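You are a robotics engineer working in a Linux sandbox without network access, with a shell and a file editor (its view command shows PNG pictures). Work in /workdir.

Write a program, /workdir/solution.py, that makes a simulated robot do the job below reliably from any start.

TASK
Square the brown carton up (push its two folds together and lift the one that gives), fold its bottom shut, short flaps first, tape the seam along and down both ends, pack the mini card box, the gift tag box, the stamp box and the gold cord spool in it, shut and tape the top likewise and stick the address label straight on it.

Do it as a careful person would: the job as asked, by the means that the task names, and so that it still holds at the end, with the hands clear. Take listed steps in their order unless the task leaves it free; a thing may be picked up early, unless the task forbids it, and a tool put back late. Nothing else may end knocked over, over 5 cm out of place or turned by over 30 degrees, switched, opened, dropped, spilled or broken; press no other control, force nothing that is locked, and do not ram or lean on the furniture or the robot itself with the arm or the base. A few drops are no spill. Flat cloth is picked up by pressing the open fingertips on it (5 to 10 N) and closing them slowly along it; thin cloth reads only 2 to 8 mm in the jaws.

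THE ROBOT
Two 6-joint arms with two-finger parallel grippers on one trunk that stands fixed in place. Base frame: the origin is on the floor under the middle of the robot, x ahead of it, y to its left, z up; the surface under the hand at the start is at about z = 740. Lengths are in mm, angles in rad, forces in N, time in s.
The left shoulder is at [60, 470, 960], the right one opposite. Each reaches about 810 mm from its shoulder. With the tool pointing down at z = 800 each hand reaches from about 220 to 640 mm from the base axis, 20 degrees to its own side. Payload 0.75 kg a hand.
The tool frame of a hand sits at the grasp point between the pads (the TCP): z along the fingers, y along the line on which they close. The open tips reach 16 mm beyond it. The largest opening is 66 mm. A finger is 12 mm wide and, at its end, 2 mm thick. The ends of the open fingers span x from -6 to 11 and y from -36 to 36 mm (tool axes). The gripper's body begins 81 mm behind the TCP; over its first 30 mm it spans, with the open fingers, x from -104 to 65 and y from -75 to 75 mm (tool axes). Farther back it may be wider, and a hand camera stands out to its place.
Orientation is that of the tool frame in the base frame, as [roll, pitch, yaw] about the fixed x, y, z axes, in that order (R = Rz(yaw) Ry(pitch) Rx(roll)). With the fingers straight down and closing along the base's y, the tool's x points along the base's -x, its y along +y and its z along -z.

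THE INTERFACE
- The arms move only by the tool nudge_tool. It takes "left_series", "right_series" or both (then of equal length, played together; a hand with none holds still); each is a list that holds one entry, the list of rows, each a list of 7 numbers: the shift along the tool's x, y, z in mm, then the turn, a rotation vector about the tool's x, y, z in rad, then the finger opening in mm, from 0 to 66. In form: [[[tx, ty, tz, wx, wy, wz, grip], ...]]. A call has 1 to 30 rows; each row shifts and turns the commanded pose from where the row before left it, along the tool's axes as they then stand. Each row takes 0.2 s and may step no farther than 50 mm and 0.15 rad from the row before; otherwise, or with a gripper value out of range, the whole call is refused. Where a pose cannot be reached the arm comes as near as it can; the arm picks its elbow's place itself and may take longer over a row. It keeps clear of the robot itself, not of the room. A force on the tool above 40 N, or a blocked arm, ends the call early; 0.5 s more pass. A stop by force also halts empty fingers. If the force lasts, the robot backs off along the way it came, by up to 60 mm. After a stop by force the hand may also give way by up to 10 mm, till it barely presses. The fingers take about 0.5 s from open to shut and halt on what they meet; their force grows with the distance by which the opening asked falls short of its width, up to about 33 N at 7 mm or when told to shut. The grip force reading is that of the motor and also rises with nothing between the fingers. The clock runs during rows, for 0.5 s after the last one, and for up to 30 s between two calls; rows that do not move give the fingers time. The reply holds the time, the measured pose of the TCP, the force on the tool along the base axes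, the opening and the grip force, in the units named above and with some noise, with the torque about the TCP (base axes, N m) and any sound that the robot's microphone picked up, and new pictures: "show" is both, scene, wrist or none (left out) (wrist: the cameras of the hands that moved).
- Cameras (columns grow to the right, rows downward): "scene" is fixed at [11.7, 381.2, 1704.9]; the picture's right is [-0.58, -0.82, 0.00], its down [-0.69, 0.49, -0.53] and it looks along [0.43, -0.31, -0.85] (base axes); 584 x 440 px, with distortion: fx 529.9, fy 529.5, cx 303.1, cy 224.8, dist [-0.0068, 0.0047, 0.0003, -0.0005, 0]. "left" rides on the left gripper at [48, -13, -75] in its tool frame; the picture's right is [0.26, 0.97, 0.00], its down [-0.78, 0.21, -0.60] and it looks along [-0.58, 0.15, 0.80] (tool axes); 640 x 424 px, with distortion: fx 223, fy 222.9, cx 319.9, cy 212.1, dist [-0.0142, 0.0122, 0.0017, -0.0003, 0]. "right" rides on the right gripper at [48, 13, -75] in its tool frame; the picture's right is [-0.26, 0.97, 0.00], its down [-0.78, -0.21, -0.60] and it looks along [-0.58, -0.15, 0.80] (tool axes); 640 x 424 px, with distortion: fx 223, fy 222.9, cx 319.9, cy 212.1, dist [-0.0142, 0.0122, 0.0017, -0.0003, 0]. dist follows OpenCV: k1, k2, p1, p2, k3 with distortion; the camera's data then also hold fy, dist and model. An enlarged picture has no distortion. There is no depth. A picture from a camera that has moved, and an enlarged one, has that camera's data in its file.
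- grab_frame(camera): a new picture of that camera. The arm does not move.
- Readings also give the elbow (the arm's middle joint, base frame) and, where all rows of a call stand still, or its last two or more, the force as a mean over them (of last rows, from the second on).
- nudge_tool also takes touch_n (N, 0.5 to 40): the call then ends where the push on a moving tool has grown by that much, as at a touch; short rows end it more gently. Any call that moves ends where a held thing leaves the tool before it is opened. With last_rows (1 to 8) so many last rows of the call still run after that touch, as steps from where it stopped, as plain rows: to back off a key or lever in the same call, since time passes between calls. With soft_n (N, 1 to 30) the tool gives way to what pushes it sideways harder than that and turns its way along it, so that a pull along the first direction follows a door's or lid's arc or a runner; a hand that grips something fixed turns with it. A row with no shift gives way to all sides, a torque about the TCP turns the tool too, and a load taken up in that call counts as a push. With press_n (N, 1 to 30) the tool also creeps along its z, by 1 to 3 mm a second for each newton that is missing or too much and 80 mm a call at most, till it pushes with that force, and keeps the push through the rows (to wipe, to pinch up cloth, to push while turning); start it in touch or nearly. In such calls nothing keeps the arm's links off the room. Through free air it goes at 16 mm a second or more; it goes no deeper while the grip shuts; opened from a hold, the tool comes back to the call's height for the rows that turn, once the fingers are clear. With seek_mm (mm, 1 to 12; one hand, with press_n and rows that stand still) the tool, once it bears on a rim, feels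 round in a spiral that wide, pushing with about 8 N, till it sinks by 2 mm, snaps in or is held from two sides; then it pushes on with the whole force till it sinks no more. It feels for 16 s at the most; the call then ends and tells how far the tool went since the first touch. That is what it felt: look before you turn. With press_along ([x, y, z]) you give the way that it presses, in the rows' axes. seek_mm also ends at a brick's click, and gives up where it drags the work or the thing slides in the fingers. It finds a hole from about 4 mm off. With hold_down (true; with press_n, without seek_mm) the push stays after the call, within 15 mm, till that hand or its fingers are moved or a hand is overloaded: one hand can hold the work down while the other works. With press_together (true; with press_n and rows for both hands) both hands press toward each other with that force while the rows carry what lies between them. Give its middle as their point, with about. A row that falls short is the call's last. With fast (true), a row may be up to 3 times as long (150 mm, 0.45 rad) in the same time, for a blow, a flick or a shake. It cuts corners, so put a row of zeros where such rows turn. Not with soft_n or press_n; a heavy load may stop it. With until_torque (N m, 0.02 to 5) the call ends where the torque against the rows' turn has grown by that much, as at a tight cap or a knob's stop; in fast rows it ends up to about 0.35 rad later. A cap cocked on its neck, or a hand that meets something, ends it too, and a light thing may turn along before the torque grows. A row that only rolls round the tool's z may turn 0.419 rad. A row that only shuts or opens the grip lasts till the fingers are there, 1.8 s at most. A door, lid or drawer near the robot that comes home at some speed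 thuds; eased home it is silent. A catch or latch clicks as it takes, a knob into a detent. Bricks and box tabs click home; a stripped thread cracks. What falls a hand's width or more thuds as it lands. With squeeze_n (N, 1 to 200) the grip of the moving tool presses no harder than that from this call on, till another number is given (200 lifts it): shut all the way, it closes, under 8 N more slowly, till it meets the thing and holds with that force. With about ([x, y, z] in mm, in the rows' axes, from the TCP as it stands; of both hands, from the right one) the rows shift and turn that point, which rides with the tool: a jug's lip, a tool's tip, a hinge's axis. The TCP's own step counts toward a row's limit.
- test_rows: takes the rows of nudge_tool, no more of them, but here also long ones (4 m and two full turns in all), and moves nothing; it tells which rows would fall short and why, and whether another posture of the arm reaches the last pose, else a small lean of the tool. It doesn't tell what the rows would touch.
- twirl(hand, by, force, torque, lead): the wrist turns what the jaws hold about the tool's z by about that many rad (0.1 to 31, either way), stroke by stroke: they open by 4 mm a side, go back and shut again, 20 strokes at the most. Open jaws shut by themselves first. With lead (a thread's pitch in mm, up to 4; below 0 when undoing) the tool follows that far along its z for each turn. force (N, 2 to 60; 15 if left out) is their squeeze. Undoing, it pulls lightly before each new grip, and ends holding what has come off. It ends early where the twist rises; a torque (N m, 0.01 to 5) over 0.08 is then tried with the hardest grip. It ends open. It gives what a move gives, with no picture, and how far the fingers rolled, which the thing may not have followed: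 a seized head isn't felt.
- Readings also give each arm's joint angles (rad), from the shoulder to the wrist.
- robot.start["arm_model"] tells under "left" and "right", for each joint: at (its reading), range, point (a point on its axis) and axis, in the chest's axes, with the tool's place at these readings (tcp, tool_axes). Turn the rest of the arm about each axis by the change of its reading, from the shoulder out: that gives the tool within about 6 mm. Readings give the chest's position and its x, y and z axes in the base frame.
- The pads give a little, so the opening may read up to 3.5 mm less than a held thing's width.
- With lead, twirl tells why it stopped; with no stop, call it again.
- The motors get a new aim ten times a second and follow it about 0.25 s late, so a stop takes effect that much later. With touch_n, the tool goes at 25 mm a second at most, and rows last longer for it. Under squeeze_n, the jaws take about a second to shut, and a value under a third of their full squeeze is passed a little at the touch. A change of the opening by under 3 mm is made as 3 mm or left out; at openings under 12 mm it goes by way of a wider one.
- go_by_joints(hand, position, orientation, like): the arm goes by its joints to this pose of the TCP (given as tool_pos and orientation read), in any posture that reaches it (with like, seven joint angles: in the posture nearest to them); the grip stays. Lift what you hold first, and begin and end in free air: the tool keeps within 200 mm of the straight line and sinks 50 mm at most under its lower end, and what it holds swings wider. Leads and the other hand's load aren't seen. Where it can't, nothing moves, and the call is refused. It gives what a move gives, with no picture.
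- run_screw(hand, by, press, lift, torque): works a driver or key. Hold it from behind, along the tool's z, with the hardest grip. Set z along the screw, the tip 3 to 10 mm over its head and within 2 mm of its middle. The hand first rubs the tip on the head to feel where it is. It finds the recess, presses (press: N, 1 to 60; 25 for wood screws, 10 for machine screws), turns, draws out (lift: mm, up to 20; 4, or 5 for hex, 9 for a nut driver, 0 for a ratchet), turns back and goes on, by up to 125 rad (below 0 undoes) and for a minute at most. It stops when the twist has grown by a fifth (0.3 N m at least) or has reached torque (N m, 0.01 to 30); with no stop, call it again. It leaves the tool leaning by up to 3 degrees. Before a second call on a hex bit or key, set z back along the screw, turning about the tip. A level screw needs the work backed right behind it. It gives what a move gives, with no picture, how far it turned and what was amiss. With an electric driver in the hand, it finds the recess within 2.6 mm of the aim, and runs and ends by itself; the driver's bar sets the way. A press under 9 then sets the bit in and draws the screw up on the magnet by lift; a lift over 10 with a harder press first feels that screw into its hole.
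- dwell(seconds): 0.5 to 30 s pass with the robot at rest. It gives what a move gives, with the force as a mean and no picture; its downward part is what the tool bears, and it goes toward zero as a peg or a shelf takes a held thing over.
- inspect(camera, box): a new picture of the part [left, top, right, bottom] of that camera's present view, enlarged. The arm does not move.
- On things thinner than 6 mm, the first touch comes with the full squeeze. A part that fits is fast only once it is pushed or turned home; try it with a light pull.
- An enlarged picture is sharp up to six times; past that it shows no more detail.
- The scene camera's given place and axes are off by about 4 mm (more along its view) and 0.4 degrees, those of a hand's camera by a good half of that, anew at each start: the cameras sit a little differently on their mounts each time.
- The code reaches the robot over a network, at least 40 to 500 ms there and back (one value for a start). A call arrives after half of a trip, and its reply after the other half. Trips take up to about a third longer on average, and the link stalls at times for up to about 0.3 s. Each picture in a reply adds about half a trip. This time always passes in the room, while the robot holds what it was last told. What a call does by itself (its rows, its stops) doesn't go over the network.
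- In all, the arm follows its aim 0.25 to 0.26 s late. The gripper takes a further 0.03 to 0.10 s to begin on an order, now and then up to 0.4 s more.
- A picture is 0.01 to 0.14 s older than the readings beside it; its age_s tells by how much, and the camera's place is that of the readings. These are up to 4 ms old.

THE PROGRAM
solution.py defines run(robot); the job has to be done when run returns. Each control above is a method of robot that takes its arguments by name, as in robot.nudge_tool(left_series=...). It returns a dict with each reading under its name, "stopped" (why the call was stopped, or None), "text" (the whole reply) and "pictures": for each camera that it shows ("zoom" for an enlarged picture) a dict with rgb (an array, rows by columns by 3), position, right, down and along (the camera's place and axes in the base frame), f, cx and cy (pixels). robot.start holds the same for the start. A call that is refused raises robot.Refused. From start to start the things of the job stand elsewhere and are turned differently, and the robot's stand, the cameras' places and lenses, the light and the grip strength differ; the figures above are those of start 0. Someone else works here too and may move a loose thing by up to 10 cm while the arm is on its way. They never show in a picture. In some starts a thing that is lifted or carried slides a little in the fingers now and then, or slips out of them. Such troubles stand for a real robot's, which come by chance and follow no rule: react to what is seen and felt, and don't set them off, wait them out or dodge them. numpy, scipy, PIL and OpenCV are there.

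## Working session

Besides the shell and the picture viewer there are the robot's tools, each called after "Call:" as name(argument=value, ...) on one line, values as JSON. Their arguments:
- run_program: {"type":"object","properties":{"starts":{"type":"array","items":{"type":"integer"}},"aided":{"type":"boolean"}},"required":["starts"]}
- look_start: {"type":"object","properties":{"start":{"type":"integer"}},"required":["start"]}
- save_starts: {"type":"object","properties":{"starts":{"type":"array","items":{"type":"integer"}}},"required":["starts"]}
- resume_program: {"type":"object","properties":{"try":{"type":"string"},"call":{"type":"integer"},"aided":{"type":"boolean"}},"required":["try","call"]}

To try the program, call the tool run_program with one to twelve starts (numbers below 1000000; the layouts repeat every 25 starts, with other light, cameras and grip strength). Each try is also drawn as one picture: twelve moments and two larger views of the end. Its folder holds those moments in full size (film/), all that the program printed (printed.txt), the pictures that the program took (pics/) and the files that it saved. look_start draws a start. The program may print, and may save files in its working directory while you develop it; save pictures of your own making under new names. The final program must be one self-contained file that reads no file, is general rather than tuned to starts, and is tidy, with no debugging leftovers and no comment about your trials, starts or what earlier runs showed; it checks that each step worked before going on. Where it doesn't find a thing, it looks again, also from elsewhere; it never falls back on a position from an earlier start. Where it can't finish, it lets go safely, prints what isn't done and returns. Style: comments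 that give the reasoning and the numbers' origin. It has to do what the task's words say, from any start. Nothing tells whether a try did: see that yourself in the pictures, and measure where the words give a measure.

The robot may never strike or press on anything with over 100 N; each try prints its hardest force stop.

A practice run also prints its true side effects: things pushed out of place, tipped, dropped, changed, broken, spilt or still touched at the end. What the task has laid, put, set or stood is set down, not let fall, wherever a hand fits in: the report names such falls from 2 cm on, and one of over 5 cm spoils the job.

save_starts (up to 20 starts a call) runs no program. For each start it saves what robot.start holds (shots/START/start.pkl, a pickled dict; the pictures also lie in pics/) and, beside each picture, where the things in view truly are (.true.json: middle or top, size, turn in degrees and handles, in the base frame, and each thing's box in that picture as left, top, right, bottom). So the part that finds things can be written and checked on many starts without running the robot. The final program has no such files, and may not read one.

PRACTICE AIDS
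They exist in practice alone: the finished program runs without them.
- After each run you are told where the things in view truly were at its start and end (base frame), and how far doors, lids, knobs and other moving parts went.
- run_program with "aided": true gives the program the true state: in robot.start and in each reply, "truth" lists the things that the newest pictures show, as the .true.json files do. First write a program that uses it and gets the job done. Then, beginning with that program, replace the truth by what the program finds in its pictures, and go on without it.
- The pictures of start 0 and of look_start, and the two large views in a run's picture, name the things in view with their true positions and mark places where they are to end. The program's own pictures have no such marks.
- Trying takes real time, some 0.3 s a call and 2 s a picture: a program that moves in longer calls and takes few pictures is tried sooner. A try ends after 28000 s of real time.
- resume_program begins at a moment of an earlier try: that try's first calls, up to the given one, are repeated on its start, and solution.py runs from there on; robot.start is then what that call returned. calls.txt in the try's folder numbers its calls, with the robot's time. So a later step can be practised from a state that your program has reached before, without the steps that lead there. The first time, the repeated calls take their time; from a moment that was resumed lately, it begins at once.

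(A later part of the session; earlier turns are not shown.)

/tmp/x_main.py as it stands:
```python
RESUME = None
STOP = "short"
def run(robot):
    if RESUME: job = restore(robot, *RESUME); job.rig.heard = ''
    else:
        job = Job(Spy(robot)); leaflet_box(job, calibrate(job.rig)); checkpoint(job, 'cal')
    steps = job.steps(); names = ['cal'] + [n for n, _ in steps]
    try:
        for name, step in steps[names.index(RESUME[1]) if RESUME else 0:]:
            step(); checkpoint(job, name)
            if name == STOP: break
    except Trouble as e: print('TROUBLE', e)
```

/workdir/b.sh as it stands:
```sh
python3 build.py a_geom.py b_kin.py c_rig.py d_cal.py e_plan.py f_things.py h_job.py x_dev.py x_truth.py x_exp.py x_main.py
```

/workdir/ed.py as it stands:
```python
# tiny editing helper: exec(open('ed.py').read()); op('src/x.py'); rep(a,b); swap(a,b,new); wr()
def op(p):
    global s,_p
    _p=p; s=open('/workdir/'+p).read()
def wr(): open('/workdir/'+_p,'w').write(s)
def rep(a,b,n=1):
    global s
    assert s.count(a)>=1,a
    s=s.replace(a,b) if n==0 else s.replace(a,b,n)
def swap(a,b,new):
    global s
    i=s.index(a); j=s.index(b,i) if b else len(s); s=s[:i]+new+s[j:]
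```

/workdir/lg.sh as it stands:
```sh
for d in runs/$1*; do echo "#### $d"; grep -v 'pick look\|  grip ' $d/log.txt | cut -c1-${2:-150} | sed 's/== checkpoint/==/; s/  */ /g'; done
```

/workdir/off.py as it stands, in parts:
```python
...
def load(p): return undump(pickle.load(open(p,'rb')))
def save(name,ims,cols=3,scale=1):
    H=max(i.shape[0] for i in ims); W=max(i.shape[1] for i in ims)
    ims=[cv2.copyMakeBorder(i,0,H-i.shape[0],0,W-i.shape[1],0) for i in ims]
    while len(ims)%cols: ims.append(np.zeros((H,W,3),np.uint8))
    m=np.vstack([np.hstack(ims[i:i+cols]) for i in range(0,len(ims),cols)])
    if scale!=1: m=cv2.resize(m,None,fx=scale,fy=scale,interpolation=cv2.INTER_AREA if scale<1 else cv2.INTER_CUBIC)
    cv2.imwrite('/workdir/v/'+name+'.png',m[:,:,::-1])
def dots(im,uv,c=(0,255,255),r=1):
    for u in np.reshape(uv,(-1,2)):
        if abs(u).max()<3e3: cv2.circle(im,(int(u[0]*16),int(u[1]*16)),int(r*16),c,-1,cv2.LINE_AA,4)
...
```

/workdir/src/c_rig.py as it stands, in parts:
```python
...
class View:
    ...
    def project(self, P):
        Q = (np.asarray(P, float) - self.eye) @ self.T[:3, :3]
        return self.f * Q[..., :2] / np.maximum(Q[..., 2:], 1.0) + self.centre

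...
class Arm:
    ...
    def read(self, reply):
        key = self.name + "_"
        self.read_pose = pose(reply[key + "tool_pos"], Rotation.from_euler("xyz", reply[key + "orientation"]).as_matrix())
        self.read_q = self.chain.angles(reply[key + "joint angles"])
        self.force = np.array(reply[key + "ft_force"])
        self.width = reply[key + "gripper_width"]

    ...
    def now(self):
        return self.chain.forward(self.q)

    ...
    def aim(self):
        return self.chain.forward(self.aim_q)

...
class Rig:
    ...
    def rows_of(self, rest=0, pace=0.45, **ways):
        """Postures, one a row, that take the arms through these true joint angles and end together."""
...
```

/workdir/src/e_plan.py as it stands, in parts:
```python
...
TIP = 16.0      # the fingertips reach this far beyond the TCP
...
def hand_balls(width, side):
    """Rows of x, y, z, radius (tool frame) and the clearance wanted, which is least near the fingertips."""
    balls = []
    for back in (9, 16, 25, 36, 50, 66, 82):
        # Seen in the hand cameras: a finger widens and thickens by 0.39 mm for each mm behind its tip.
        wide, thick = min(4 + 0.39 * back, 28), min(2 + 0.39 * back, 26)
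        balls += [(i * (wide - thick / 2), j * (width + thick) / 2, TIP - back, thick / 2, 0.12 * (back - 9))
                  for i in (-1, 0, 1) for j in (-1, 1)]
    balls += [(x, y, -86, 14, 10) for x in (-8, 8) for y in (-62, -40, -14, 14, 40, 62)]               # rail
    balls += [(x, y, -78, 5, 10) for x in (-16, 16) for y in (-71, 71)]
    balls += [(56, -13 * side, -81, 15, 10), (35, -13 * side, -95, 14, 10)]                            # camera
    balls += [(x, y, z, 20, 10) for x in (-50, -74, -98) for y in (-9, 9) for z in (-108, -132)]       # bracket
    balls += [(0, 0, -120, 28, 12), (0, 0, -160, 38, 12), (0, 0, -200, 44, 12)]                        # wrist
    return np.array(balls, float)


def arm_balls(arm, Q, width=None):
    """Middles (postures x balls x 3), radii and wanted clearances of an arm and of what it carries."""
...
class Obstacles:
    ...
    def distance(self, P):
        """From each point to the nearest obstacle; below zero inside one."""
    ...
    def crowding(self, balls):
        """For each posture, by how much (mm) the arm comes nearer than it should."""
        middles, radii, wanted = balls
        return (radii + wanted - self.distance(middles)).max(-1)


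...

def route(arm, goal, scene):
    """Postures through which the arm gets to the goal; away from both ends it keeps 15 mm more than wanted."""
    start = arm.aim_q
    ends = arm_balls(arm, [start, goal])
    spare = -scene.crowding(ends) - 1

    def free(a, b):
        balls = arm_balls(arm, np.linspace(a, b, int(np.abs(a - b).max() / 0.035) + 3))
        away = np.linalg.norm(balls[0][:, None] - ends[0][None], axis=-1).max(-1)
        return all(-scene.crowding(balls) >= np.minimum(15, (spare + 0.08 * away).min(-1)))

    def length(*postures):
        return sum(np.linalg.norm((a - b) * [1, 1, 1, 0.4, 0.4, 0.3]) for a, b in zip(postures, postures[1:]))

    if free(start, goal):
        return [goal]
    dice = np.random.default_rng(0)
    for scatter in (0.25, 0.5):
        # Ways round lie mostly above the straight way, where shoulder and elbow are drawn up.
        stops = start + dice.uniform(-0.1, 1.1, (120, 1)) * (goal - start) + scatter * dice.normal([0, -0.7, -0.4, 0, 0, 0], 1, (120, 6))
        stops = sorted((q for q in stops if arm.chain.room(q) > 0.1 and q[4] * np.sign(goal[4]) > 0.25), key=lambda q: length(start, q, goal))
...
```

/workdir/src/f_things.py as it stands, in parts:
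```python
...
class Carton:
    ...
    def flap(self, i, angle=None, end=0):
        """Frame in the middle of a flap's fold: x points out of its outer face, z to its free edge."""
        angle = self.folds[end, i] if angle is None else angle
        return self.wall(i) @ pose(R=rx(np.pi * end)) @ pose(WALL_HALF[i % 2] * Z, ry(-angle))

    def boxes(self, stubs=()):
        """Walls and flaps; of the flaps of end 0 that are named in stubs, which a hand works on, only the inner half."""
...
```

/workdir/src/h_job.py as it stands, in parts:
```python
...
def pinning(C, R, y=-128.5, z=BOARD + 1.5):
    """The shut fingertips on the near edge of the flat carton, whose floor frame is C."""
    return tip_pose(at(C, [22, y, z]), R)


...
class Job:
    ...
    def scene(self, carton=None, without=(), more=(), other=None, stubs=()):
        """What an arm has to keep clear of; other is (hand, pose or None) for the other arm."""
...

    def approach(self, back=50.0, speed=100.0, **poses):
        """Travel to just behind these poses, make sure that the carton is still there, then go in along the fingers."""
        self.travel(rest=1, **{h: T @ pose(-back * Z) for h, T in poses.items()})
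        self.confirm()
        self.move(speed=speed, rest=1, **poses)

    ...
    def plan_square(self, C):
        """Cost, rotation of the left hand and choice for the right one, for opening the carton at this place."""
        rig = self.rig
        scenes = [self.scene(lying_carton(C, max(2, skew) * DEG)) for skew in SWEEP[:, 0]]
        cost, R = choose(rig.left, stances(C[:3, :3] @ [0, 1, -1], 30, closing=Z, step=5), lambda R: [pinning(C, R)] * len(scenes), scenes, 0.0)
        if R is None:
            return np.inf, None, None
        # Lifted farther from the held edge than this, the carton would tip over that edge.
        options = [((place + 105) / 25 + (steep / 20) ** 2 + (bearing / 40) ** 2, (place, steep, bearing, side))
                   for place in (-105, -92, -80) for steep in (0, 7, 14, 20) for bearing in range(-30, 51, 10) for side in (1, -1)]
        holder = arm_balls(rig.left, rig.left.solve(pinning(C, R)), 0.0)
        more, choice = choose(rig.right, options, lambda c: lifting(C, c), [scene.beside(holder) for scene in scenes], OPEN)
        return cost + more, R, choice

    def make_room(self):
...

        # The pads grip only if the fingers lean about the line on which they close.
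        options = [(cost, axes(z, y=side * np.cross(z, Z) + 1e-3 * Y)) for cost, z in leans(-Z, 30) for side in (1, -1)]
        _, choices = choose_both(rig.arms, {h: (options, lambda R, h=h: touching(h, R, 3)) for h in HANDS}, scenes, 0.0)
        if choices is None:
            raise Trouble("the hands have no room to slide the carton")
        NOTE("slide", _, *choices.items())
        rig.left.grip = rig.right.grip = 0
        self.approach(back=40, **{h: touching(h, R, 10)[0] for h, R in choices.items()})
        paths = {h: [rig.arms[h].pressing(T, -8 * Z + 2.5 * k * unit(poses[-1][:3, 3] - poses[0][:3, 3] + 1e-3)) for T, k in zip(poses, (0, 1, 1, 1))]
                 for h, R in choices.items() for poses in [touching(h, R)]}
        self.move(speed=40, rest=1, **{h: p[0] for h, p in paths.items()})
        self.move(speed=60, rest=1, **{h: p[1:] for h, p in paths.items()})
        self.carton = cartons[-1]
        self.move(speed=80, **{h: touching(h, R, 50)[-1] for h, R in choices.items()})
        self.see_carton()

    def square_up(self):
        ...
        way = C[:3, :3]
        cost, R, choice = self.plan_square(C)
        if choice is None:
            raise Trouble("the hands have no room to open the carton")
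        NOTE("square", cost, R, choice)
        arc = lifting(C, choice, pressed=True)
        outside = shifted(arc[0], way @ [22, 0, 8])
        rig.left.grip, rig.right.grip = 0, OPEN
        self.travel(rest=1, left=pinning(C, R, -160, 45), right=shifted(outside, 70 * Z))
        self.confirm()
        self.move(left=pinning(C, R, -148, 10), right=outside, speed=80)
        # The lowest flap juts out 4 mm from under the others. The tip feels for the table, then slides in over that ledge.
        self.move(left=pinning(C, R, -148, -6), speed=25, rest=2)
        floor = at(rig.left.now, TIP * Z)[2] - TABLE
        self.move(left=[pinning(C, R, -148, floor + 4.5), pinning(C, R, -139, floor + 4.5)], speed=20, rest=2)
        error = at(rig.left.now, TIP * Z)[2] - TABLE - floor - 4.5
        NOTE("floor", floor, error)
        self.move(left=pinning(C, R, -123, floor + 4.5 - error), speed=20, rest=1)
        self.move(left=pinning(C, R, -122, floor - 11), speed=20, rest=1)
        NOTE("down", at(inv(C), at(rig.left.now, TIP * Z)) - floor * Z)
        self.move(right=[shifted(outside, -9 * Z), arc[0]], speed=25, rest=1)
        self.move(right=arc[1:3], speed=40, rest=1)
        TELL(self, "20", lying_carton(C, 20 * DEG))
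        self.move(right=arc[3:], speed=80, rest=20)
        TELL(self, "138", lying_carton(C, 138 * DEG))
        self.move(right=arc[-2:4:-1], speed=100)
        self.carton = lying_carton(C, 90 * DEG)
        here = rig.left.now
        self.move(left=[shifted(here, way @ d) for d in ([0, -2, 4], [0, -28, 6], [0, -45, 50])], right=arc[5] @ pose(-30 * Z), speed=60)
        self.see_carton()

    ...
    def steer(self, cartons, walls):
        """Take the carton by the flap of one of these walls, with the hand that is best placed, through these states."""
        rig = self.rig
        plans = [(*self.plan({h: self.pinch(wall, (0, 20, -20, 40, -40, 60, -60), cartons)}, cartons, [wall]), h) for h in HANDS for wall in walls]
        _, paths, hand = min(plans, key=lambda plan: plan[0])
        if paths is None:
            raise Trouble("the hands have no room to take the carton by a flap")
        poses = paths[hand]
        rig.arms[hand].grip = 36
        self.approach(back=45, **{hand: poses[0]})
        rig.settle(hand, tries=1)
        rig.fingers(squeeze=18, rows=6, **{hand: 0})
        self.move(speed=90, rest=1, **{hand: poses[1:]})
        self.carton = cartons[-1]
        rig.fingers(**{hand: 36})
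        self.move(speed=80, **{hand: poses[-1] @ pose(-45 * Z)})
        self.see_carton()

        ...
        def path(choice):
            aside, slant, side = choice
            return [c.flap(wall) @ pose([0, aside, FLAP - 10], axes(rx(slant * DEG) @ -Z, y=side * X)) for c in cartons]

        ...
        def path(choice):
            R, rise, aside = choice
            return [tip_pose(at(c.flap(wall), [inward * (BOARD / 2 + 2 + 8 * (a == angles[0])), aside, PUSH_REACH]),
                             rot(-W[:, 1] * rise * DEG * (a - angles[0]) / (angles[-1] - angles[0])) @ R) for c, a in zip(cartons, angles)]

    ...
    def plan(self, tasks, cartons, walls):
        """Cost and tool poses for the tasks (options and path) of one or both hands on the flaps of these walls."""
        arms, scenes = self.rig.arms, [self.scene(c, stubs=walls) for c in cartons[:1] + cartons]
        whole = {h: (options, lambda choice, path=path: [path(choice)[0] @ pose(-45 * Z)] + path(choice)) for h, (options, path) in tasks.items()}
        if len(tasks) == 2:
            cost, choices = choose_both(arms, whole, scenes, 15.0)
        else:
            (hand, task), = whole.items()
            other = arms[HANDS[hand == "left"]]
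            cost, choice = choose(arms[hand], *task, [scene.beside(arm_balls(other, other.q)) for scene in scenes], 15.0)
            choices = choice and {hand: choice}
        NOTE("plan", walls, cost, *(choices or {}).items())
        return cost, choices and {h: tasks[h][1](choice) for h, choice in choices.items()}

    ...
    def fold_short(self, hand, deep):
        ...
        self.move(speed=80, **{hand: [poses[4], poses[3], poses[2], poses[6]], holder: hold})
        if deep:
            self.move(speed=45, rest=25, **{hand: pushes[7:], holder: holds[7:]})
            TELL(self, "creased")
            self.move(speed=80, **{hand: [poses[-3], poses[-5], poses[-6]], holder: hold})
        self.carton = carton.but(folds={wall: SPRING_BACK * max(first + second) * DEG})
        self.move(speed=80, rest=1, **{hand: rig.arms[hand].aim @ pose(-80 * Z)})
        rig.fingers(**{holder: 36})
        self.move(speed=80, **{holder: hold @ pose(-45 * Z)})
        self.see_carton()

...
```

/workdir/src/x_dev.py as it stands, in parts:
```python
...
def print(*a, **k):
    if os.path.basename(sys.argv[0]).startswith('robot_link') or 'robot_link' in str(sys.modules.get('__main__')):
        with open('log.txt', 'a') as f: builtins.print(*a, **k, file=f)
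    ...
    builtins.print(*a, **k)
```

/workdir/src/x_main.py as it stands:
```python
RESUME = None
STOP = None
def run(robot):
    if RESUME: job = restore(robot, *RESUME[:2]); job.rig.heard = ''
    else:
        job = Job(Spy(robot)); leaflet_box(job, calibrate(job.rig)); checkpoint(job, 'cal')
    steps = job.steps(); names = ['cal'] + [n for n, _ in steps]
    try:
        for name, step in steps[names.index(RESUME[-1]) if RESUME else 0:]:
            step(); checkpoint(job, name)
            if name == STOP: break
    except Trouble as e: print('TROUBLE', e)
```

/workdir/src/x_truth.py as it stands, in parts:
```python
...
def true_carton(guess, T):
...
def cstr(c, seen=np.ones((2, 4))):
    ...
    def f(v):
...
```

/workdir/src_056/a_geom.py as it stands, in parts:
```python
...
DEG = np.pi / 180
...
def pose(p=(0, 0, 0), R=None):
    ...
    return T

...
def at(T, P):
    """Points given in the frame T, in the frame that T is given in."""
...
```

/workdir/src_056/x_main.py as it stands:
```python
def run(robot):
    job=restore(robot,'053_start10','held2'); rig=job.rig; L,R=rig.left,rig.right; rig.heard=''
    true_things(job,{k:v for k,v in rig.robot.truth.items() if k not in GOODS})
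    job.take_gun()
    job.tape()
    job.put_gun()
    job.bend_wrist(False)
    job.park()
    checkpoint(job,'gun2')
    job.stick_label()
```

Call:
run_program(starts=[0,4], aided=true)

```text
start 0: the program ran to its end; ended at 458 s after 259 calls; force stops 0; side effects: swap front top is still touched; picture: runs/062_start0/film.png
truly, at the start (base frame, mm): brown carton middle [409.0, 135.0, 742.0], turned -105.0 degrees; mini card box middle [572.0, 436.0, 761.0], turned -72.0 degrees; brown carton inside top [365.0, 146.0, 823.0], turned -105.0 degrees; gift tag box middle [487.0, 406.0, 758.0], turned -77.0 degrees; stamp box middle [389.0, 427.0, 759.0], turned -70.0 degrees; gold cord spool middle [416.0, 336.0, 761.0], turned 106.0 degrees; address label middle [396.0, -424.0, 815.0], turned -85.0 degrees; brown carton back bottom flap middle [280.0, 3.0, 751.0], turned to 0.0 degrees (shut 90.0, open 0.0); brown carton back wall middle [368.0, -20.0, 751.0], turned to 178.0 degrees (shut 90.0, open 0.0); brown carton front bottom flap middle [320.0, 158.0, 742.0], turned to 0.0 degrees (shut 90.0, open 0.0); brown carton back top flap middle [457.0, -43.0, 751.0], turned to 0.0 degrees (shut 90.0, open 0.0); brown carton left bottom flap middle [331.0, 186.0, 748.0], turned to 0.0 degrees (shut 90.0, open 0.0); goods tray middle [486.0, 411.0, 745.0], turned -74.0 degrees; brown carton left wall middle [416.0, 164.0, 748.0], turned to 2.0 degrees (shut 90.0, open 0.0); brown carton front top flap middle [497.0, 112.0, 742.0], turned to 0.0 degrees (shut 90.0, open 0.0); brown carton left top flap middle [501.0, 142.0, 748.0], turned to 0.0 degrees (shut 90.0, open 0.0)
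truly, at the end (base frame, mm): brown carton middle [495.0, -5.0, 908.0], turned -88.0 degrees; mini card box middle [572.0, 436.0, 761.0], turned -72.0 degrees; gift tag box middle [487.0, 406.0, 758.0], turned -77.0 degrees; gold cord spool middle [416.0, 336.0, 761.0], turned 106.0 degrees; address label middle [396.0, -424.0, 815.0], turned -85.0 degrees; brown carton front top flap middle [405.0, -8.0, 897.0], turned to 7.0 degrees (shut 90.0, open 0.0); brown carton right top flap middle [417.0, -123.0, 821.0], turned to 0.0 degrees (shut 90.0, open 0.0); brown carton left top flap middle [409.0, 101.0, 821.0], turned to -0.0 degrees (shut 90.0, open 0.0); brown carton back top flap middle [415.0, -14.0, 742.0], turned to 3.6 degrees (shut 90.0, open 0.0); brown carton right wall middle [504.0, -120.0, 827.0], turned to 87.6 degrees (shut 90.0, open 0.0); brown carton front bottom flap middle [548.0, -3.0, 871.0], turned to 90.2 degrees (shut 90.0, open 0.0); brown carton right bottom flap middle [550.0, -77.0, 828.0], turned to 90.0 degrees (shut 90.0, open 0.0); brown carton left wall middle [497.0, 104.0, 826.0], turned to 87.6 degrees (shut 90.0, open 0.0); brown carton back wall middle [506.0, -11.0, 745.0], turned to 92.4 degrees (shut 90.0, open 0.0); brown carton left bottom flap middle [545.0, 65.0, 831.0], turned to 90.0 degrees (shut 90.0, open 0.0); brown carton back bottom flap middle [553.0, -9.0, 789.0], turned to 90.3 degrees (shut 90.0, open 0.0)
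truly, parts that move: brown carton back bottom flap turns from 90 (shut) to 0 (open) degrees: 0 at the start, -1.9 to 90.3 on the way, 90.3 at the end; brown carton back wall turns from 90 (shut) to 0 (open) degrees: 178 at the start, 45 to 178 on the way, 92.4 at the end; brown carton front bottom flap turns from 90 (shut) to 0 (open) degrees: 0 at the start, -1.5 to 90.3 on the way, 90.2 at the end; brown carton back top flap turns from 90 (shut) to 0 (open) degrees: 0 at the start, -2.1 to 7.1 on the way, 3.6 at the end; brown carton left bottom flap turns from 90 (shut) to 0 (open) degrees: 0 at the start, -2.3 to 149.1 on the way, 90 at the end; brown carton left wall turns from 90 (shut) to 0 (open) degrees: 2 at the start, 2 to 135 on the way, 87.6 at the end; brown carton front top flap turns from 90 (shut) to 0 (open) degrees: 0 at the start, -1.4 to 7 on the way, 7 at the end; brown carton left top flap turns from 90 (shut) to 0 (open) degrees: 0 at the start, 0 to 0 on the way, -0 at the end
TROUBLE the carton has moved

start 4: the program ran to its end; ended at 144 s after 70 calls; force stops 0; side effects: swap tray was pushed out of place; picture: runs/062_start4/film.png
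truly, at the start (base frame, mm): brown carton middle [364.0, 157.0, 742.0], turned -82.0 degrees; mini card box middle [487.0, 445.0, 761.0], turned -79.0 degrees; brown carton inside top [320.0, 151.0, 823.0], turned -82.0 degrees; gift tag box middle [399.0, 426.0, 758.0], turned -84.0 degrees; stamp box middle [304.0, 460.0, 759.0], turned -77.0 degrees; gold cord spool middle [319.0, 366.0, 761.0], turned 99.0 degrees; address label middle [357.0, -382.0, 815.0], turned -90.0 degrees; goods tray middle [398.0, 431.0, 745.0], turned -81.0 degrees; brown carton back bottom flap middle [295.0, -14.0, 751.0], turned to 0.0 degrees (shut 90.0, open 0.0); brown carton back wall middle [386.0, -2.0, 751.0], turned to 178.0 degrees (shut 90.0, open 0.0); brown carton front bottom flap middle [274.0, 144.0, 742.0], turned to 0.0 degrees (shut 90.0, open 0.0); brown carton left wall middle [360.0, 187.0, 748.0], turned to 2.0 degrees (shut 90.0, open 0.0); brown carton left bottom flap middle [273.0, 175.0, 748.0], turned to 0.0 degrees (shut 90.0, open 0.0); brown carton left top flap middle [447.0, 199.0, 748.0], turned to 0.0 degrees (shut 90.0, open 0.0); brown carton back top flap middle [476.0, 11.0, 751.0], turned to 0.0 degrees (shut 90.0, open 0.0); brown carton front top flap middle [454.0, 169.0, 742.0], turned to 0.0 degrees (shut 90.0, open 0.0)
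truly, at the end (base frame, mm): brown carton middle [453.0, 325.0, 871.0], turned 42.0 degrees; mini card box middle [293.0, 635.0, 761.0], turned -30.0 degrees; brown carton inside top [398.0, 386.0, 916.0], turned 42.0 degrees; gift tag box middle [243.0, 557.0, 758.0], turned -38.0 degrees; stamp box middle [216.0, 512.0, 759.0], turned -38.0 degrees; gold cord spool middle [254.0, 441.0, 761.0], turned 140.0 degrees; address label middle [357.0, -382.0, 815.0], turned -90.0 degrees; brown carton front bottom flap middle [453.0, 324.0, 963.0], turned to -1.1 degrees (shut 90.0, open 0.0); brown carton left bottom flap middle [319.0, 315.0, 959.0], turned to 1.2 degrees (shut 90.0, open 0.0); brown carton back bottom flap middle [351.0, 454.0, 963.0], turned to -0.7 degrees (shut 90.0, open 0.0); brown carton right bottom flap middle [485.0, 463.0, 959.0], turned to 1.2 degrees (shut 90.0, open 0.0); brown carton left wall middle [319.0, 315.0, 871.0], turned to 86.2 degrees (shut 90.0, open 0.0); brown carton back wall middle [352.0, 454.0, 871.0], turned to 93.8 degrees (shut 90.0, open 0.0); brown carton right wall middle [486.0, 464.0, 871.0], turned to 86.2 degrees (shut 90.0, open 0.0); brown carton front top flap middle [452.0, 326.0, 780.0], turned to 1.3 degrees (shut 90.0, open 0.0); brown carton left top flap middle [319.0, 315.0, 784.0], turned to 0.9 degrees (shut 90.0, open 0.0)
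truly, parts that move: brown carton back bottom flap turns from 90 (shut) to 0 (open) degrees: 0 at the start, -0.8 to 0.5 on the way, -0.7 at the end; brown carton back wall turns from 90 (shut) to 0 (open) degrees: 178 at the start, 45 to 178 on the way, 93.8 at the end; brown carton front bottom flap turns from 90 (shut) to 0 (open) degrees: 0 at the start, -4.9 to 2 on the way, -1.1 at the end; brown carton left wall turns from 90 (shut) to 0 (open) degrees: 2 at the start, 2 to 135 on the way, 86.2 at the end; brown carton left bottom flap turns from 90 (shut) to 0 (open) degrees: 0 at the start, -3.2 to 1.3 on the way, 1.2 at the end; brown carton left top flap turns from 90 (shut) to 0 (open) degrees: 0 at the start, 0 to 0.9 on the way, 0.9 at the end; brown carton back top flap turns from 90 (shut) to 0 (open) degrees: 0 at the start, 0 to 0 on the way, 0 at the end; brown carton front top flap turns from 90 (shut) to 0 (open) degrees: 0 at the start, 0 to 1.4 on the way, 1.3 at the end
TROUBLE the hands have no room to take the carton by a flap
```

```bash
cd /workdir && sed -i 's/pick look\\|  grip /pick look\\|  plan /' lg.sh && sh lg.sh 062 170
```

```text
#### runs/062_start0
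== cal at call 29, t=31.5
 missing ['shirt basket']
carton [37] K[389 58 746] hd -105 up[ 0 57 -0] skew 2 F0[0,0,0,0] F1[0,0,?,?] off 2
== survey at call 37, t=45.1
 room [409. 135.] -104.53 6.00 -> [485. 143.] -82.00 1.50 2.52
 slide 0.49 (left,z[ 0. 0. -1.] y[0. 1. 0.]) (right,z[ 0.03 0.17 -0.98] y[-0.98 0.21 0. ])
carton [48] K[495 64 746] hd -84 up[ 0 57 -0] skew 2 F0[0,0,0,0] F1[?,?,0,?] off 10
== room at call 48, t=61.9
 square 0.96 z[ 0.7 0.07 -0.71] y[-0.7 -0.07 -0.71] (-105,7,-10,1)
 floor 0.14 2.17
 down [ 28.86 -119.15 3.07]
20 [60] K[504 66 768] hd -85 up[0 57 0] skew 18 F0[1,0,-1,0] F1[0,?,?,?] |l d[4 -7 14] w0 |r d[4 -8 -4] w66
138 [63] K[493 198 800] hd -85 up[0 57 0] skew 135 F0[3,0,-1,0] F1[0,?,?,0] |l d[4 -7 14] w0 |r d[5 -1 8] w66
carton [70] K[498 140 824] hd -85 up[-0 57 0] skew 88 F0[2,0,-1,?] F1[0,0,0,?] off 16
== square at call 70, t=108.0
carton [84] K[443 145 871] hd -90 up[ 0 0 57] skew 87 F0[1,-1,-1,0] F1[0,?,0,?] off 11
== up at call 84, t=134.3
 swing [400 0]
carton [96] K[402 1 871] hd -89 up[ 0 0 57] skew 87 F0[1,-1,-1,-1] F1[0,?,0,?] off 3
== swung at call 96, t=157.6
 pick fold a short flap left 2.57 (25,45,50,52)
first [104] K[402 0 871] hd -89 up[0 0 57] skew 88 F0[1,-2,103,-2] F1[?,0,0,?] |l d[2 -4 11] w0 |r d[-5 4 -5] w2
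creased [108] K[406 4 871] hd -91 up[0 0 57] skew 85 F0[1,-2,149,-2] F1[?,0,0,?] |l d[-10 -27 18] w0 |r d[-20 23 -2] w3
carton [116] K[410 1 871] hd -90 up[ 0 0 57] skew 88 F0[1,-1,99,-1] F1[0,?,0,?] off 20
 pick fold a short flap right 2.19 (25,135,42,58)
first [124] K[414 0 871] hd -90 up[0 0 57] skew 88 F0[104,-1,89,-1] F1[0,0,?,?] |l d[-3 -3 -3] w2 |r d[1 3 9] w0
creased [128] K[419 -6 871] hd -88 up[0 0 57] skew 92 F0[151,-2,89,-1] F1[0,0,?,?] |l d[-15 -20 0] w3 |r d[-6 19 12] w0
carton [136] K[420 -4 871] hd -89 up[-0 -0 57] skew 91 F0[90,-1,89,-1] F1[0,?,0,?] off 23
== short at call 136, t=240.9
 swing [420 -10]
carton [149] K[426 -12 871] hd -35 up[-0 0 57] skew 88 F0[90,-1,89,-1] F1[?,?,0,1] off 11
held [158] K[432 -4 871] hd -35 up[0 0 57] skew 88 F0[90,0,90,90] F1[0,?,?,-1] |l d[1 2 -2] w2 |r d[14 12 51] w0
held [167] K[432 -4 871] hd -35 up[0 0 57] skew 88 F0[90,90,90,90] F1[?,7,?,-1] |l d[5 -2 21] w0 |r d[13 13 50] w0
carton [172] K[429 -8 871] hd -35 up[-0 0 57] skew 88 F0[90,52,90,53] F1[?,2,0,2] off 7
== long0 at call 172, t=303.9
held shut [186] K[426 -12 871] hd -35 up[-0 0 57] skew 88 F0[90,90,90,90] F1[0,-2,0,5] off 5
 pick take up the tape gun right 3.10 (-10,3,45,-15)
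 #0 short -17 ball[ -8 -62 -86] at[ 456 -181 859] strain 1.3[ 28 38 92 -169 -56 35]
 pick take up the tape gun right 3.02 (-10,3,45,-15)
 #0 short -17 ball[ -8 -62 -86] at[ 456 -181 859] strain 1.3[ 28 38 92 -169 -56 35]
 gun t354 [-3. 1. -4.] swivel 8.0 pry 1.4 roller [152. 9. 86.] axis [ -0. -57. -2.] elev 101 F [-6.2 -2.1 -5. ]
 gun t357 [-3. -0. -4.] swivel 7.8 pry 1.1 roller [144. 0. 79.] axis [ -0. -57. -0.] elev 102 F [12.5 4.5 -6. ]
 [call 219] heard: rip
 [call 220] heard: rip
 [call 222] heard: rip, rip, rip
 pick hold the carton left 0.44 z[-0.27 -0.69 -0.67] y[-0.12 0.72 -0.68]
 [call 225] heard: rip, rip, rip, rip
 [call 227] heard: rip
 [call 228] heard: rip
 heard heard: ripheard: ripheard: rip, rip, ripheard: rip, rip, rip, ripheard: ripheard: rip
 [call 231] heard: snap
 heard heard: snap
carton [244] K[430 -14 871] hd -33 up[-0 0 57] skew 88 F0[90,90,90,90] F1[?,1,0,1] off 12
== bottom at call 244, t=427.0
 pick take hold of the carton left 1.32 (35,42,0,-1)
 pick take hold of the carton right 0.61 (35,42,0,1)
carton [256] K[507 -8 823] hd -89 up[ 0 57 0] skew 92 F0[0,1,0,1] F1[90,90,90,90] off 5
TROUBLE the carton has moved
#### runs/062_start4
== cal at call 29, t=35.3
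 missing []
carton [37] K[375 78 746] hd -82 up[ 0 57 0] skew 2 F0[0,0,0,0] F1[?,?,0,?] off 1
== survey at call 37, t=74.2
 room [364. 157.] -82.21 18.10 -> [470. 173.] -94.00 2.38 4.71
 slide 0.50 (left,z[ 0. 0. -1.] y[0. 1. 0.]) (right,z[ 0.03 0.17 -0.98] y[-0.98 0.21 0. ])
carton [48] K[467 93 746] hd -93 up[ 0 57 -0] skew 2 F0[0,0,0,0] F1[?,?,?,?] off 7
== room at call 48, t=95.2
 square 2.00 z[ 0.71 -0.04 -0.71] y[-0.71 0.04 -0.71] (-105,7,-10,1)
 [call 54] the left wrist leant on something, up to 9 N
 [call 55] the left wrist leant on something, up to 7 N
 floor 1.27 1.73
 down [ 28.45 -117.38 2.11]
20 [60] K[473 96 768] hd -93 up[0 57 0] skew 18 F0[2,-1,-1,0] F1[0,?,?,?] |l d[5 -6 13] w0 |r d[3 -8 -5] w66
138 [63] K[481 229 801] hd -93 up[0 57 0] skew 135 F0[4,-1,-1,-1] F1[0,?,?,1] |l d[5 -6 13] w0 |r d[3 -1 11] w66
carton [70] K[402 389 871] hd -138 up[ 0 -0 -57] skew 94 F0[1,?,?,1] F1[1,-1,1,-1] off 469
== square at call 70, t=143.7
TROUBLE the hands have no room to take the carton by a flap
```

```bash
cd /workdir && sed -n 63,70p runs/062_start4/calls.txt; cat > /tmp/a.py <<'E'
exec(open('/workdir/off.py').read())
d=load('/workdir/runs/062_start0/'+sorted(f for f in os.listdir('/workdir/runs/062_start0') if f.startswith('see_'))[-1]); ims=[v.rgb for v in d['views']]
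j=d['job']; print([ (h,np.round(a.q/DEG),np.round(a.now[:3,3]),np.round(a.aim[:3,3]),a.grip) for h,a in j.rig.arms.items()])
ims+=[cv2.imread(f)[:,:,::-1] for f in sorted(glob.glob('/workdir/runs/062_start0/film/*'))[-1:]]
ims+=[cv2.imread(f)[:,:,::-1] for f in sorted(glob.glob('/workdir/runs/062_start4/film/*'))[-3:]]
ims=[cv2.resize(i,(520,int(520*i.shape[0]/i.shape[1]))) for i in ims]
save('a',ims,3)
E
python3 /tmp/a.py; ls runs/062_start4/film; grep -n plan runs/062_start0/log.txt | tail -2
```

```text
63 129.1 s grab_frame
64 132.4 s nudge_tool
65 135.0 s nudge_tool
66 141.8 s nudge_tool
67 143.7 s nudge_tool
68 143.8 s inspect
69 144.1 s inspect
70 144.3 s inspect
[('left', array([-29.,   4.,  87., -23.,  65.,  45.]), array([ 427.,  182., 1080.]), array([ 427.,  183., 1080.]), 66.0), ('right', array([  70.,   33.,  122., -140.,   73.,   74.]), array([346., -48., 910.]), array([348., -51., 904.]), 36)]
00_0s.png
01_7s.png
02_19s.png
03_24s.png
04_35s.png
05_71s.png
06_90s.png
07_103s.png
08_119s.png
09_119s.png
10_129s.png
11_144s.png
97:   plan [1] 2.68 (left,(20,-30,1))
98:   plan [1] 2.48 (right,(-20,30,-1))
```

View /workdir/v/a.png

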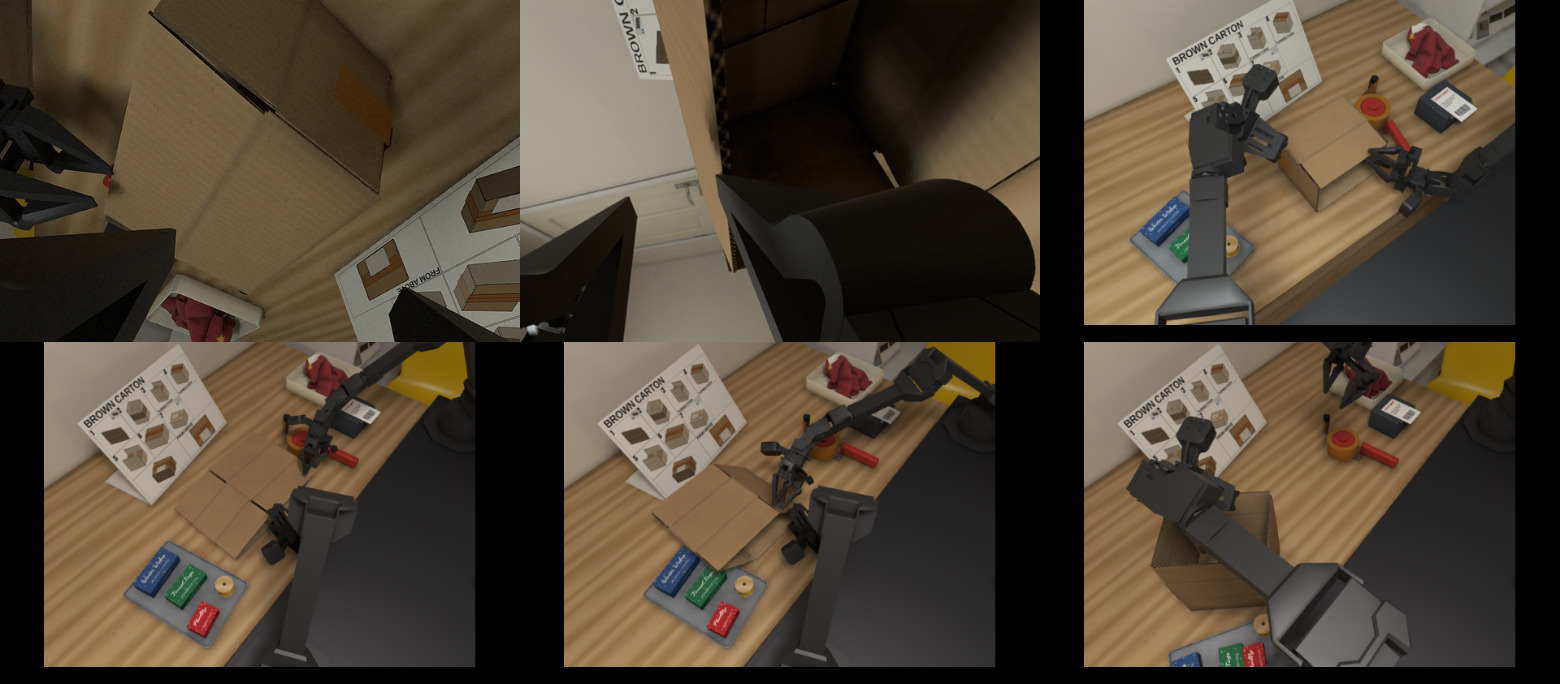

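```bash
cd /workdir && cat fake.py | head -60; cat > /tmp/a.py <<'E'
exec(open('/workdir/off.py').read())
d=load('/workdir/runs/062_start0/see_256.pkl'); j=d['job']; j.carton=true_carton(d['guess'],d['truth'])[0]
e=load('/workdir/runs/062_start0/see_259.pkl'); goal=e['job'].rig.right.aim_q; a=j.rig.right; a.grip=36
sc=j.scene(other=('left',None)); way=route(a,goal,sc); Q=j.rig.rows_of(right=way)['right']
print(np.round(np.array([a.aim_q]+way)/DEG)); print(np.round(-sc.crowding(arm_balls(a,Q))))
cs=Obstacles(j.carton.boxes()); print(np.round(-cs.crowding(arm_balls(a,Q))))
print(cstr(j.carton), cstr(true_carton(e['guess'],e['truth'])[0]))
E
python3 /tmp/a.py
```

```text
# a stand-in robot without physics: arms go exactly where told. For checking plans offline.
exec(open('/workdir/off.py').read())
class FakeRig(Rig):
    def call(self, control, **kw): return {'stopped': None, 'text': ''}
    def jump(self, h, q): a = self.arms[h]; a.aim_q = q; a.read_q = q - a.offset; return True
    def look(self, *a, **k): self.pics = getattr(self, 'pics', 0) + 1
    def play(self, joints, **o):
        n = len(next(iter(joints.values()))); self.rows = getattr(self, 'rows', 0) + n + 4 * int(np.ceil(n / 30))
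        for h, qs in joints.items():
            a = self.arms[h]
            for q in qs:
                if a.chain.room(q) < 0.02: print('  !! limit', h, np.round(q / DEG)); break
            for p, q in zip([a.aim_q] + list(qs), qs):
                if np.abs(p - q).max() > 0.3: print('  !! jump', h, np.round(p / DEG), np.round(q / DEG)); break
            a.aim_q = qs[-1]; a.read_q = qs[-1] - a.offset
        return True
def fakejob(n):
    start = pickle.load(open('/workdir/shots/%d/start.pkl' % n, 'rb'))
    class R: pass
    r = R(); r.start = start; job = Job(r); job.rig.__class__ = FakeRig
    T = {}
    for f in glob.glob('/workdir/shots/%d/pics/000_*.true.json' % n):
        for t in json.load(open(f))['things']: T[t['name']] = t
    if 'brown carton' not in T or 'goods tray' not in T: return None
    c = T['brown carton']
    T.setdefault('red tape gun', dict(centre=[c['centre'][0] + 15, c['centre'][1] - 365, 0], yaw=0))
    T.setdefault('address label', dict(centre=[400, c['centre'][1] - 560, 815], yaw=-90))
    if 'address label' in T: l = T['address label']; T.setdefault('label feeder', dict(centre=[l['centre'][0] + 25, l['centre'][1] - 5, 0], yaw=l['yaw'], size=[120, 118, 75]))
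    true_things(job, T); job.truth = T
    job.things['leaflet'] = [box(pose([max(770, c['centre'][0] + 340), 0, 873], axes([-0.9, 0, 0.42], y=Z)), [-300, -150, -5], [300, 150, 5])]
    return job
def TELL(job, label, guess=None, look=True): return guess or job.carton
def SEE_CARTON(job, kind, views, guess): return guess
def _no(*a, **k): pass
GOOD = LAB = SEE_ALL = SEE_GUN = SEE_GOODS = SEE_LABEL = SEE_PACKED = SEE_HELD = checkpoint = _no
[[  27.    2.   90.   24.   66.  -47.]
 [  71.   23.  114. -124.   56.   52.]
 [  70.   34.  122. -139.   73.   74.]]
[164. 149. 138. 130. 126. 122. 116. 105.  93.  82.  71.  60.  50.  40.  34.  35.  38.  37.  37.  41.  24.  12.  13.   5.   5.]
[164. 149. 138. 130. 126. 122. 116. 105.  93.  82.  71.  60.  50.  40.  34.  35.  38.  37.  37.  41.  24.  12.  13.  25.  25.]
K[507.  -8. 823.] hd -89 up[ 0. 57.  0.] skew 92 F0[0,1,0,1] F1[90,90,90,90] K[500.  -8. 827.] hd -88 up[ 0. 57. -4.] skew 92 F0[0,7,0,4] F1[90,90,90,90]
```

```bash
cd /workdir && cat > /tmp/a.py <<'E'
exec(open('/workdir/off.py').read())
e=load('/workdir/runs/062_start0/see_259.pkl'); j=e['job']; a=j.rig.right; c=true_carton(e['guess'],e['truth'])[0]
ims=[]
for v in e['views']:
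    im=cv2.resize(v.rgb,None,fx=1.3,fy=1.3); P=at(a.now,[[0,s*a.width/2,16] for s in(1,-1)]); dots(im,v.project(P)*1.3,(255,0,0),3)
    dots(im,v.project(at(c.flap(1),[[1.75,y,80] for y in range(-106,107,8)]))*1.3,(0,255,255),1.5); ims.append(im)
print(P, at(c.flap(1),[1.75,0,80]), a.offset/DEG, a.width)
save('a',ims,2)
E
python3 /tmp/a.py
```

```text
[[359.72 -39.37 893.31]
 [358.72 -39.87 928.59]] [365.97  -9.33 891.94] [-0.87  0.09  0.33  1.74  2.18 -2.6 ] 35.3
```

View /workdir/v/a.png

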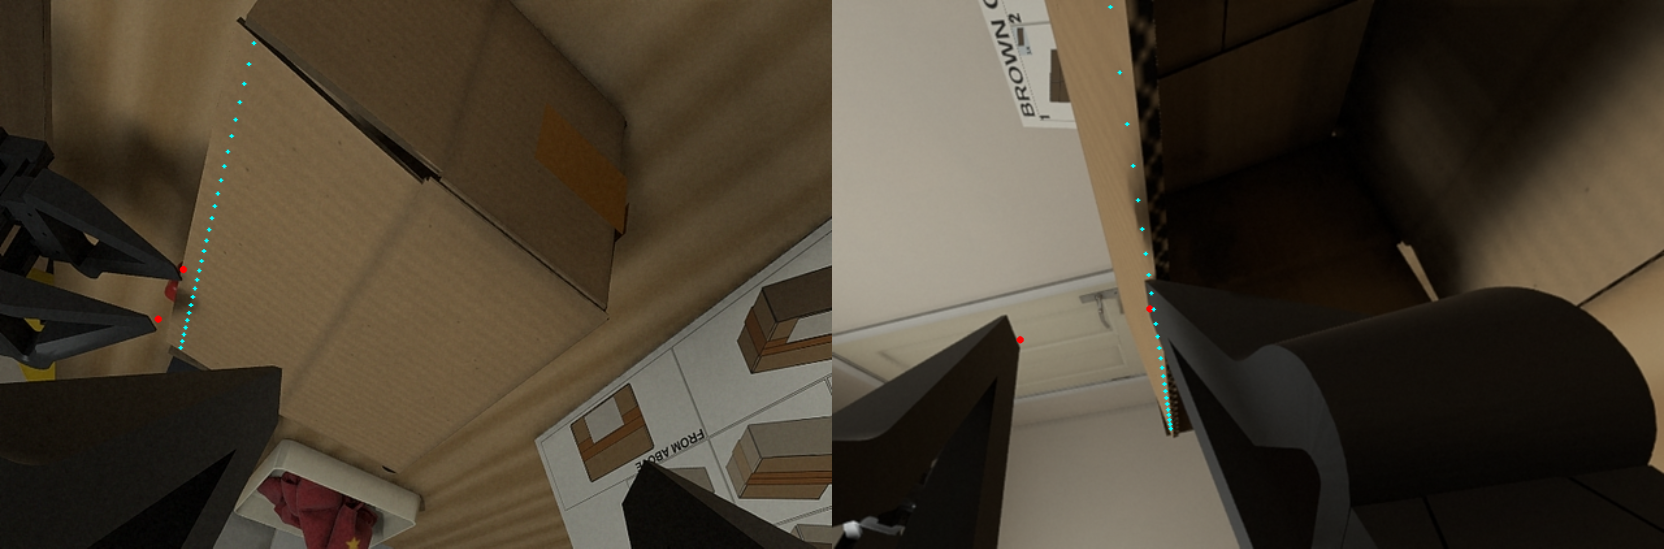

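```bash
cd /workdir && cat > /tmp/e.py <<'E'
exec(open('/workdir/ed.py').read())
op('src/e_plan.py')
rep("    balls = []\n    for back in (9, 16", "    balls = [(2, j * width / 2, TIP - 3, 6, -12) for j in (-1, 1)]      # the tips themselves are meant to touch\n    for back in (9, 16")
swap('def route(', '    def length(', '''def route(arm, goal, scene):
    """Postures through which the arm gets to the goal. Each of its balls keeps 15 mm more than wanted (20 mm at least),
    except near the ends, where it may be as close as it is there."""
    start = arm.aim_q
    ends, radii, wanted = arm_balls(arm, [start, goal])
    spare = scene.distance(ends) - radii - 2

    def free(a, b):
        middles = arm_balls(arm, np.linspace(a, b, int(np.abs(a - b).max() / 0.035) + 3))[0]
        needed = (spare + 0.06 * np.linalg.norm(middles[:, None] - ends, axis=-1)).min(1)
        return (scene.distance(middles) - radii >= np.minimum(np.maximum(wanted + 15, 20), needed)).all()

''')
wr()
op('src/h_job.py')
rep('lambda R: [pinning(C, R)] * len(scenes), scenes, 0.0)', 'lambda R: [pinning(C, R, -141, 0)] + [pinning(C, R)] * (len(scenes) - 1), scenes, 0.0)')
rep('pinning(C, R, -160, 45)', 'pinning(C, R, -150, 55)')
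rep('pinning(C, R, -148, 10)', 'pinning(C, R, -142, 12)')
rep('pinning(C, R, -148, -6)', 'pinning(C, R, -142, -6)')
rep('[pinning(C, R, -148, floor + 4.5), pinning(C, R, -139, floor + 4.5)]', '[pinning(C, R, -142, floor + 4.5), pinning(C, R, -136, floor + 4.5)]')
rep('([0, -2, 4], [0, -28, 6], [0, -45, 50])', '([0, -2, 4], [0, -22, 7], [0, -40, 60])')
rep('def approach(self, back=50.0, speed=100.0, **poses):', 'def approach(self, back=55.0, speed=100.0, **poses):')
rep('self.approach(back=45, ', 'self.approach(', 0)
rep('self.approach(back=40, ', 'self.approach(', 0)
rep('[path(choice)[0] @ pose(-45 * Z)]', '[path(choice)[0] @ pose(-55 * Z)]')
rep('poses[-1] @ pose(-45 * Z)', 'poses[-1] @ pose(-55 * Z)')
rep('hold @ pose(-45 * Z)', 'hold @ pose(-55 * Z)')
wr()
E
python3 /tmp/e.py; sh b.sh; (python3 t1.py q 0 1 3 4 5 6 7 8 9 10 11 12 > /tmp/o1 2>&1 &  python3 t1.py q 13 14 15 16 17 18 19 20 21 22 23 > /tmp/o2 2>&1; wait); cat /tmp/o1 /tmp/o2 | grep -v '!! jump' | tr '\n' '|' | sed 's/=====/\n/g; s/  */ /g; s/pick //g' | cut -c1-220
```

```text
 0|Traceback (most recent call last):| File "/workdir/t1.py", line 15, in <module>| try: step()| ~~~~^^| File "/workdir/src/h_job.py", line 230, in square_up| self.see_carton()| ~~~~~~~~~~~~~~~^^| File "/workdir/src/h_jo
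 13|Traceback (most recent call last):| File "/workdir/t1.py", line 15, in <module>| try: step()| ~~~~^^| File "/workdir/src/h_job.py", line 230, in square_up| self.see_carton()| ~~~~~~~~~~~~~~~^^| File "/workdir/src/h_j
```

```bash
cd /workdir && tail -12 /tmp/o1
```

```text
    self.see_carton()
    ~~~~~~~~~~~~~~~^^
  File "/workdir/src/h_job.py", line 119, in see_carton
    self.travel(rest=2, **{h: self.vantage(h, middle, 112 * arm.chain.side) for h, arm in self.rig.arms.items()})
    ~~~~~~~~~~~^^^^^^^^^^^^^^^^^^^^^^^^^^^^^^^^^^^^^^^^^^^^^^^^^^^^^^^^^^^^^^^^^^^^^^^^^^^^^^^^^^^^^^^^^^^^^^^^^^
  File "/workdir/src/h_job.py", line 70, in travel
    joints = rig.rows_of(rest, **{h: route(rig.arms[h], q, self.scene()) for h, q in goals.items()})
                                     ~~~~~^^^^^^^^^^^^^^^^^^^^^^^^^^^^^^
  File "/workdir/src/e_plan.py", line 184, in route
    outs += [q] * out
            ~~~~^~~~~
TypeError: can't multiply sequence by non-int of type 'numpy.bool'
```

```bash
cd /workdir && sed -i 's/return (scene.distance(middles) - radii >= np.minimum(np.maximum(wanted + 15, 20), needed)).all()/return bool((scene.distance(middles) - radii >= np.minimum(np.maximum(wanted + 15, 20), needed)).all())/' src/e_plan.py; sh b.sh; cat > dry.sh <<'E'
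export OMP_NUM_THREADS=1 OPENBLAS_NUM_THREADS=1
(python3 t1.py q 0 1 3 4 5 6 7 8 9 10 11 12 > /tmp/o1 2>&1 &  python3 t1.py q 13 14 15 16 17 18 19 20 21 22 23 > /tmp/o2 2>&1; wait); cat /tmp/o1 /tmp/o2 | grep -v '!! jump' | tr '\n' '|' | sed 's/=====/\n/g; s/  */ /g; s/pick //g; s/rows [0-9]* pics [0-9]*//g' | cut -c1-220
E
sh dry.sh
```

```text
 0| t 16.0 |
 1| t 18.3 |
 3| t 14.1 |
 4| label 4.8| t 20.5 |
 5| t 15.0 |
 6| take up the tape gun right 3.4| take up the tape gun right 3.3| take up the tape gun right 3.3| take up the tape gun right 3.2| t 29.8 |
 7| t 20.1 |
 8| label 9.3| t 22.4 |
 9| t 30.9 |
 10| t 21.0 |
 11| t 23.5 |
 12| t 22.2 |
 13| t 28.2 |
 14| t 21.2 |
 15| t 26.0 |
 16| t 16.2 |
 17| t 27.0 |
 18| t 24.5 |
 19| t 33.1 |
 20| label 3.9| t 24.7 |
 21| label 6.0| t 28.1 |
 22| take up the tape gun right 3.2| t 34.9 |
 23| t 29.9 |
```

```bash
cd /workdir
head -3 src/x_main.py; sh b.sh; ls runs | tail -3
```

```text
RESUME = None
STOP = None
def run(robot):
061_start0
062_start0
062_start4
```

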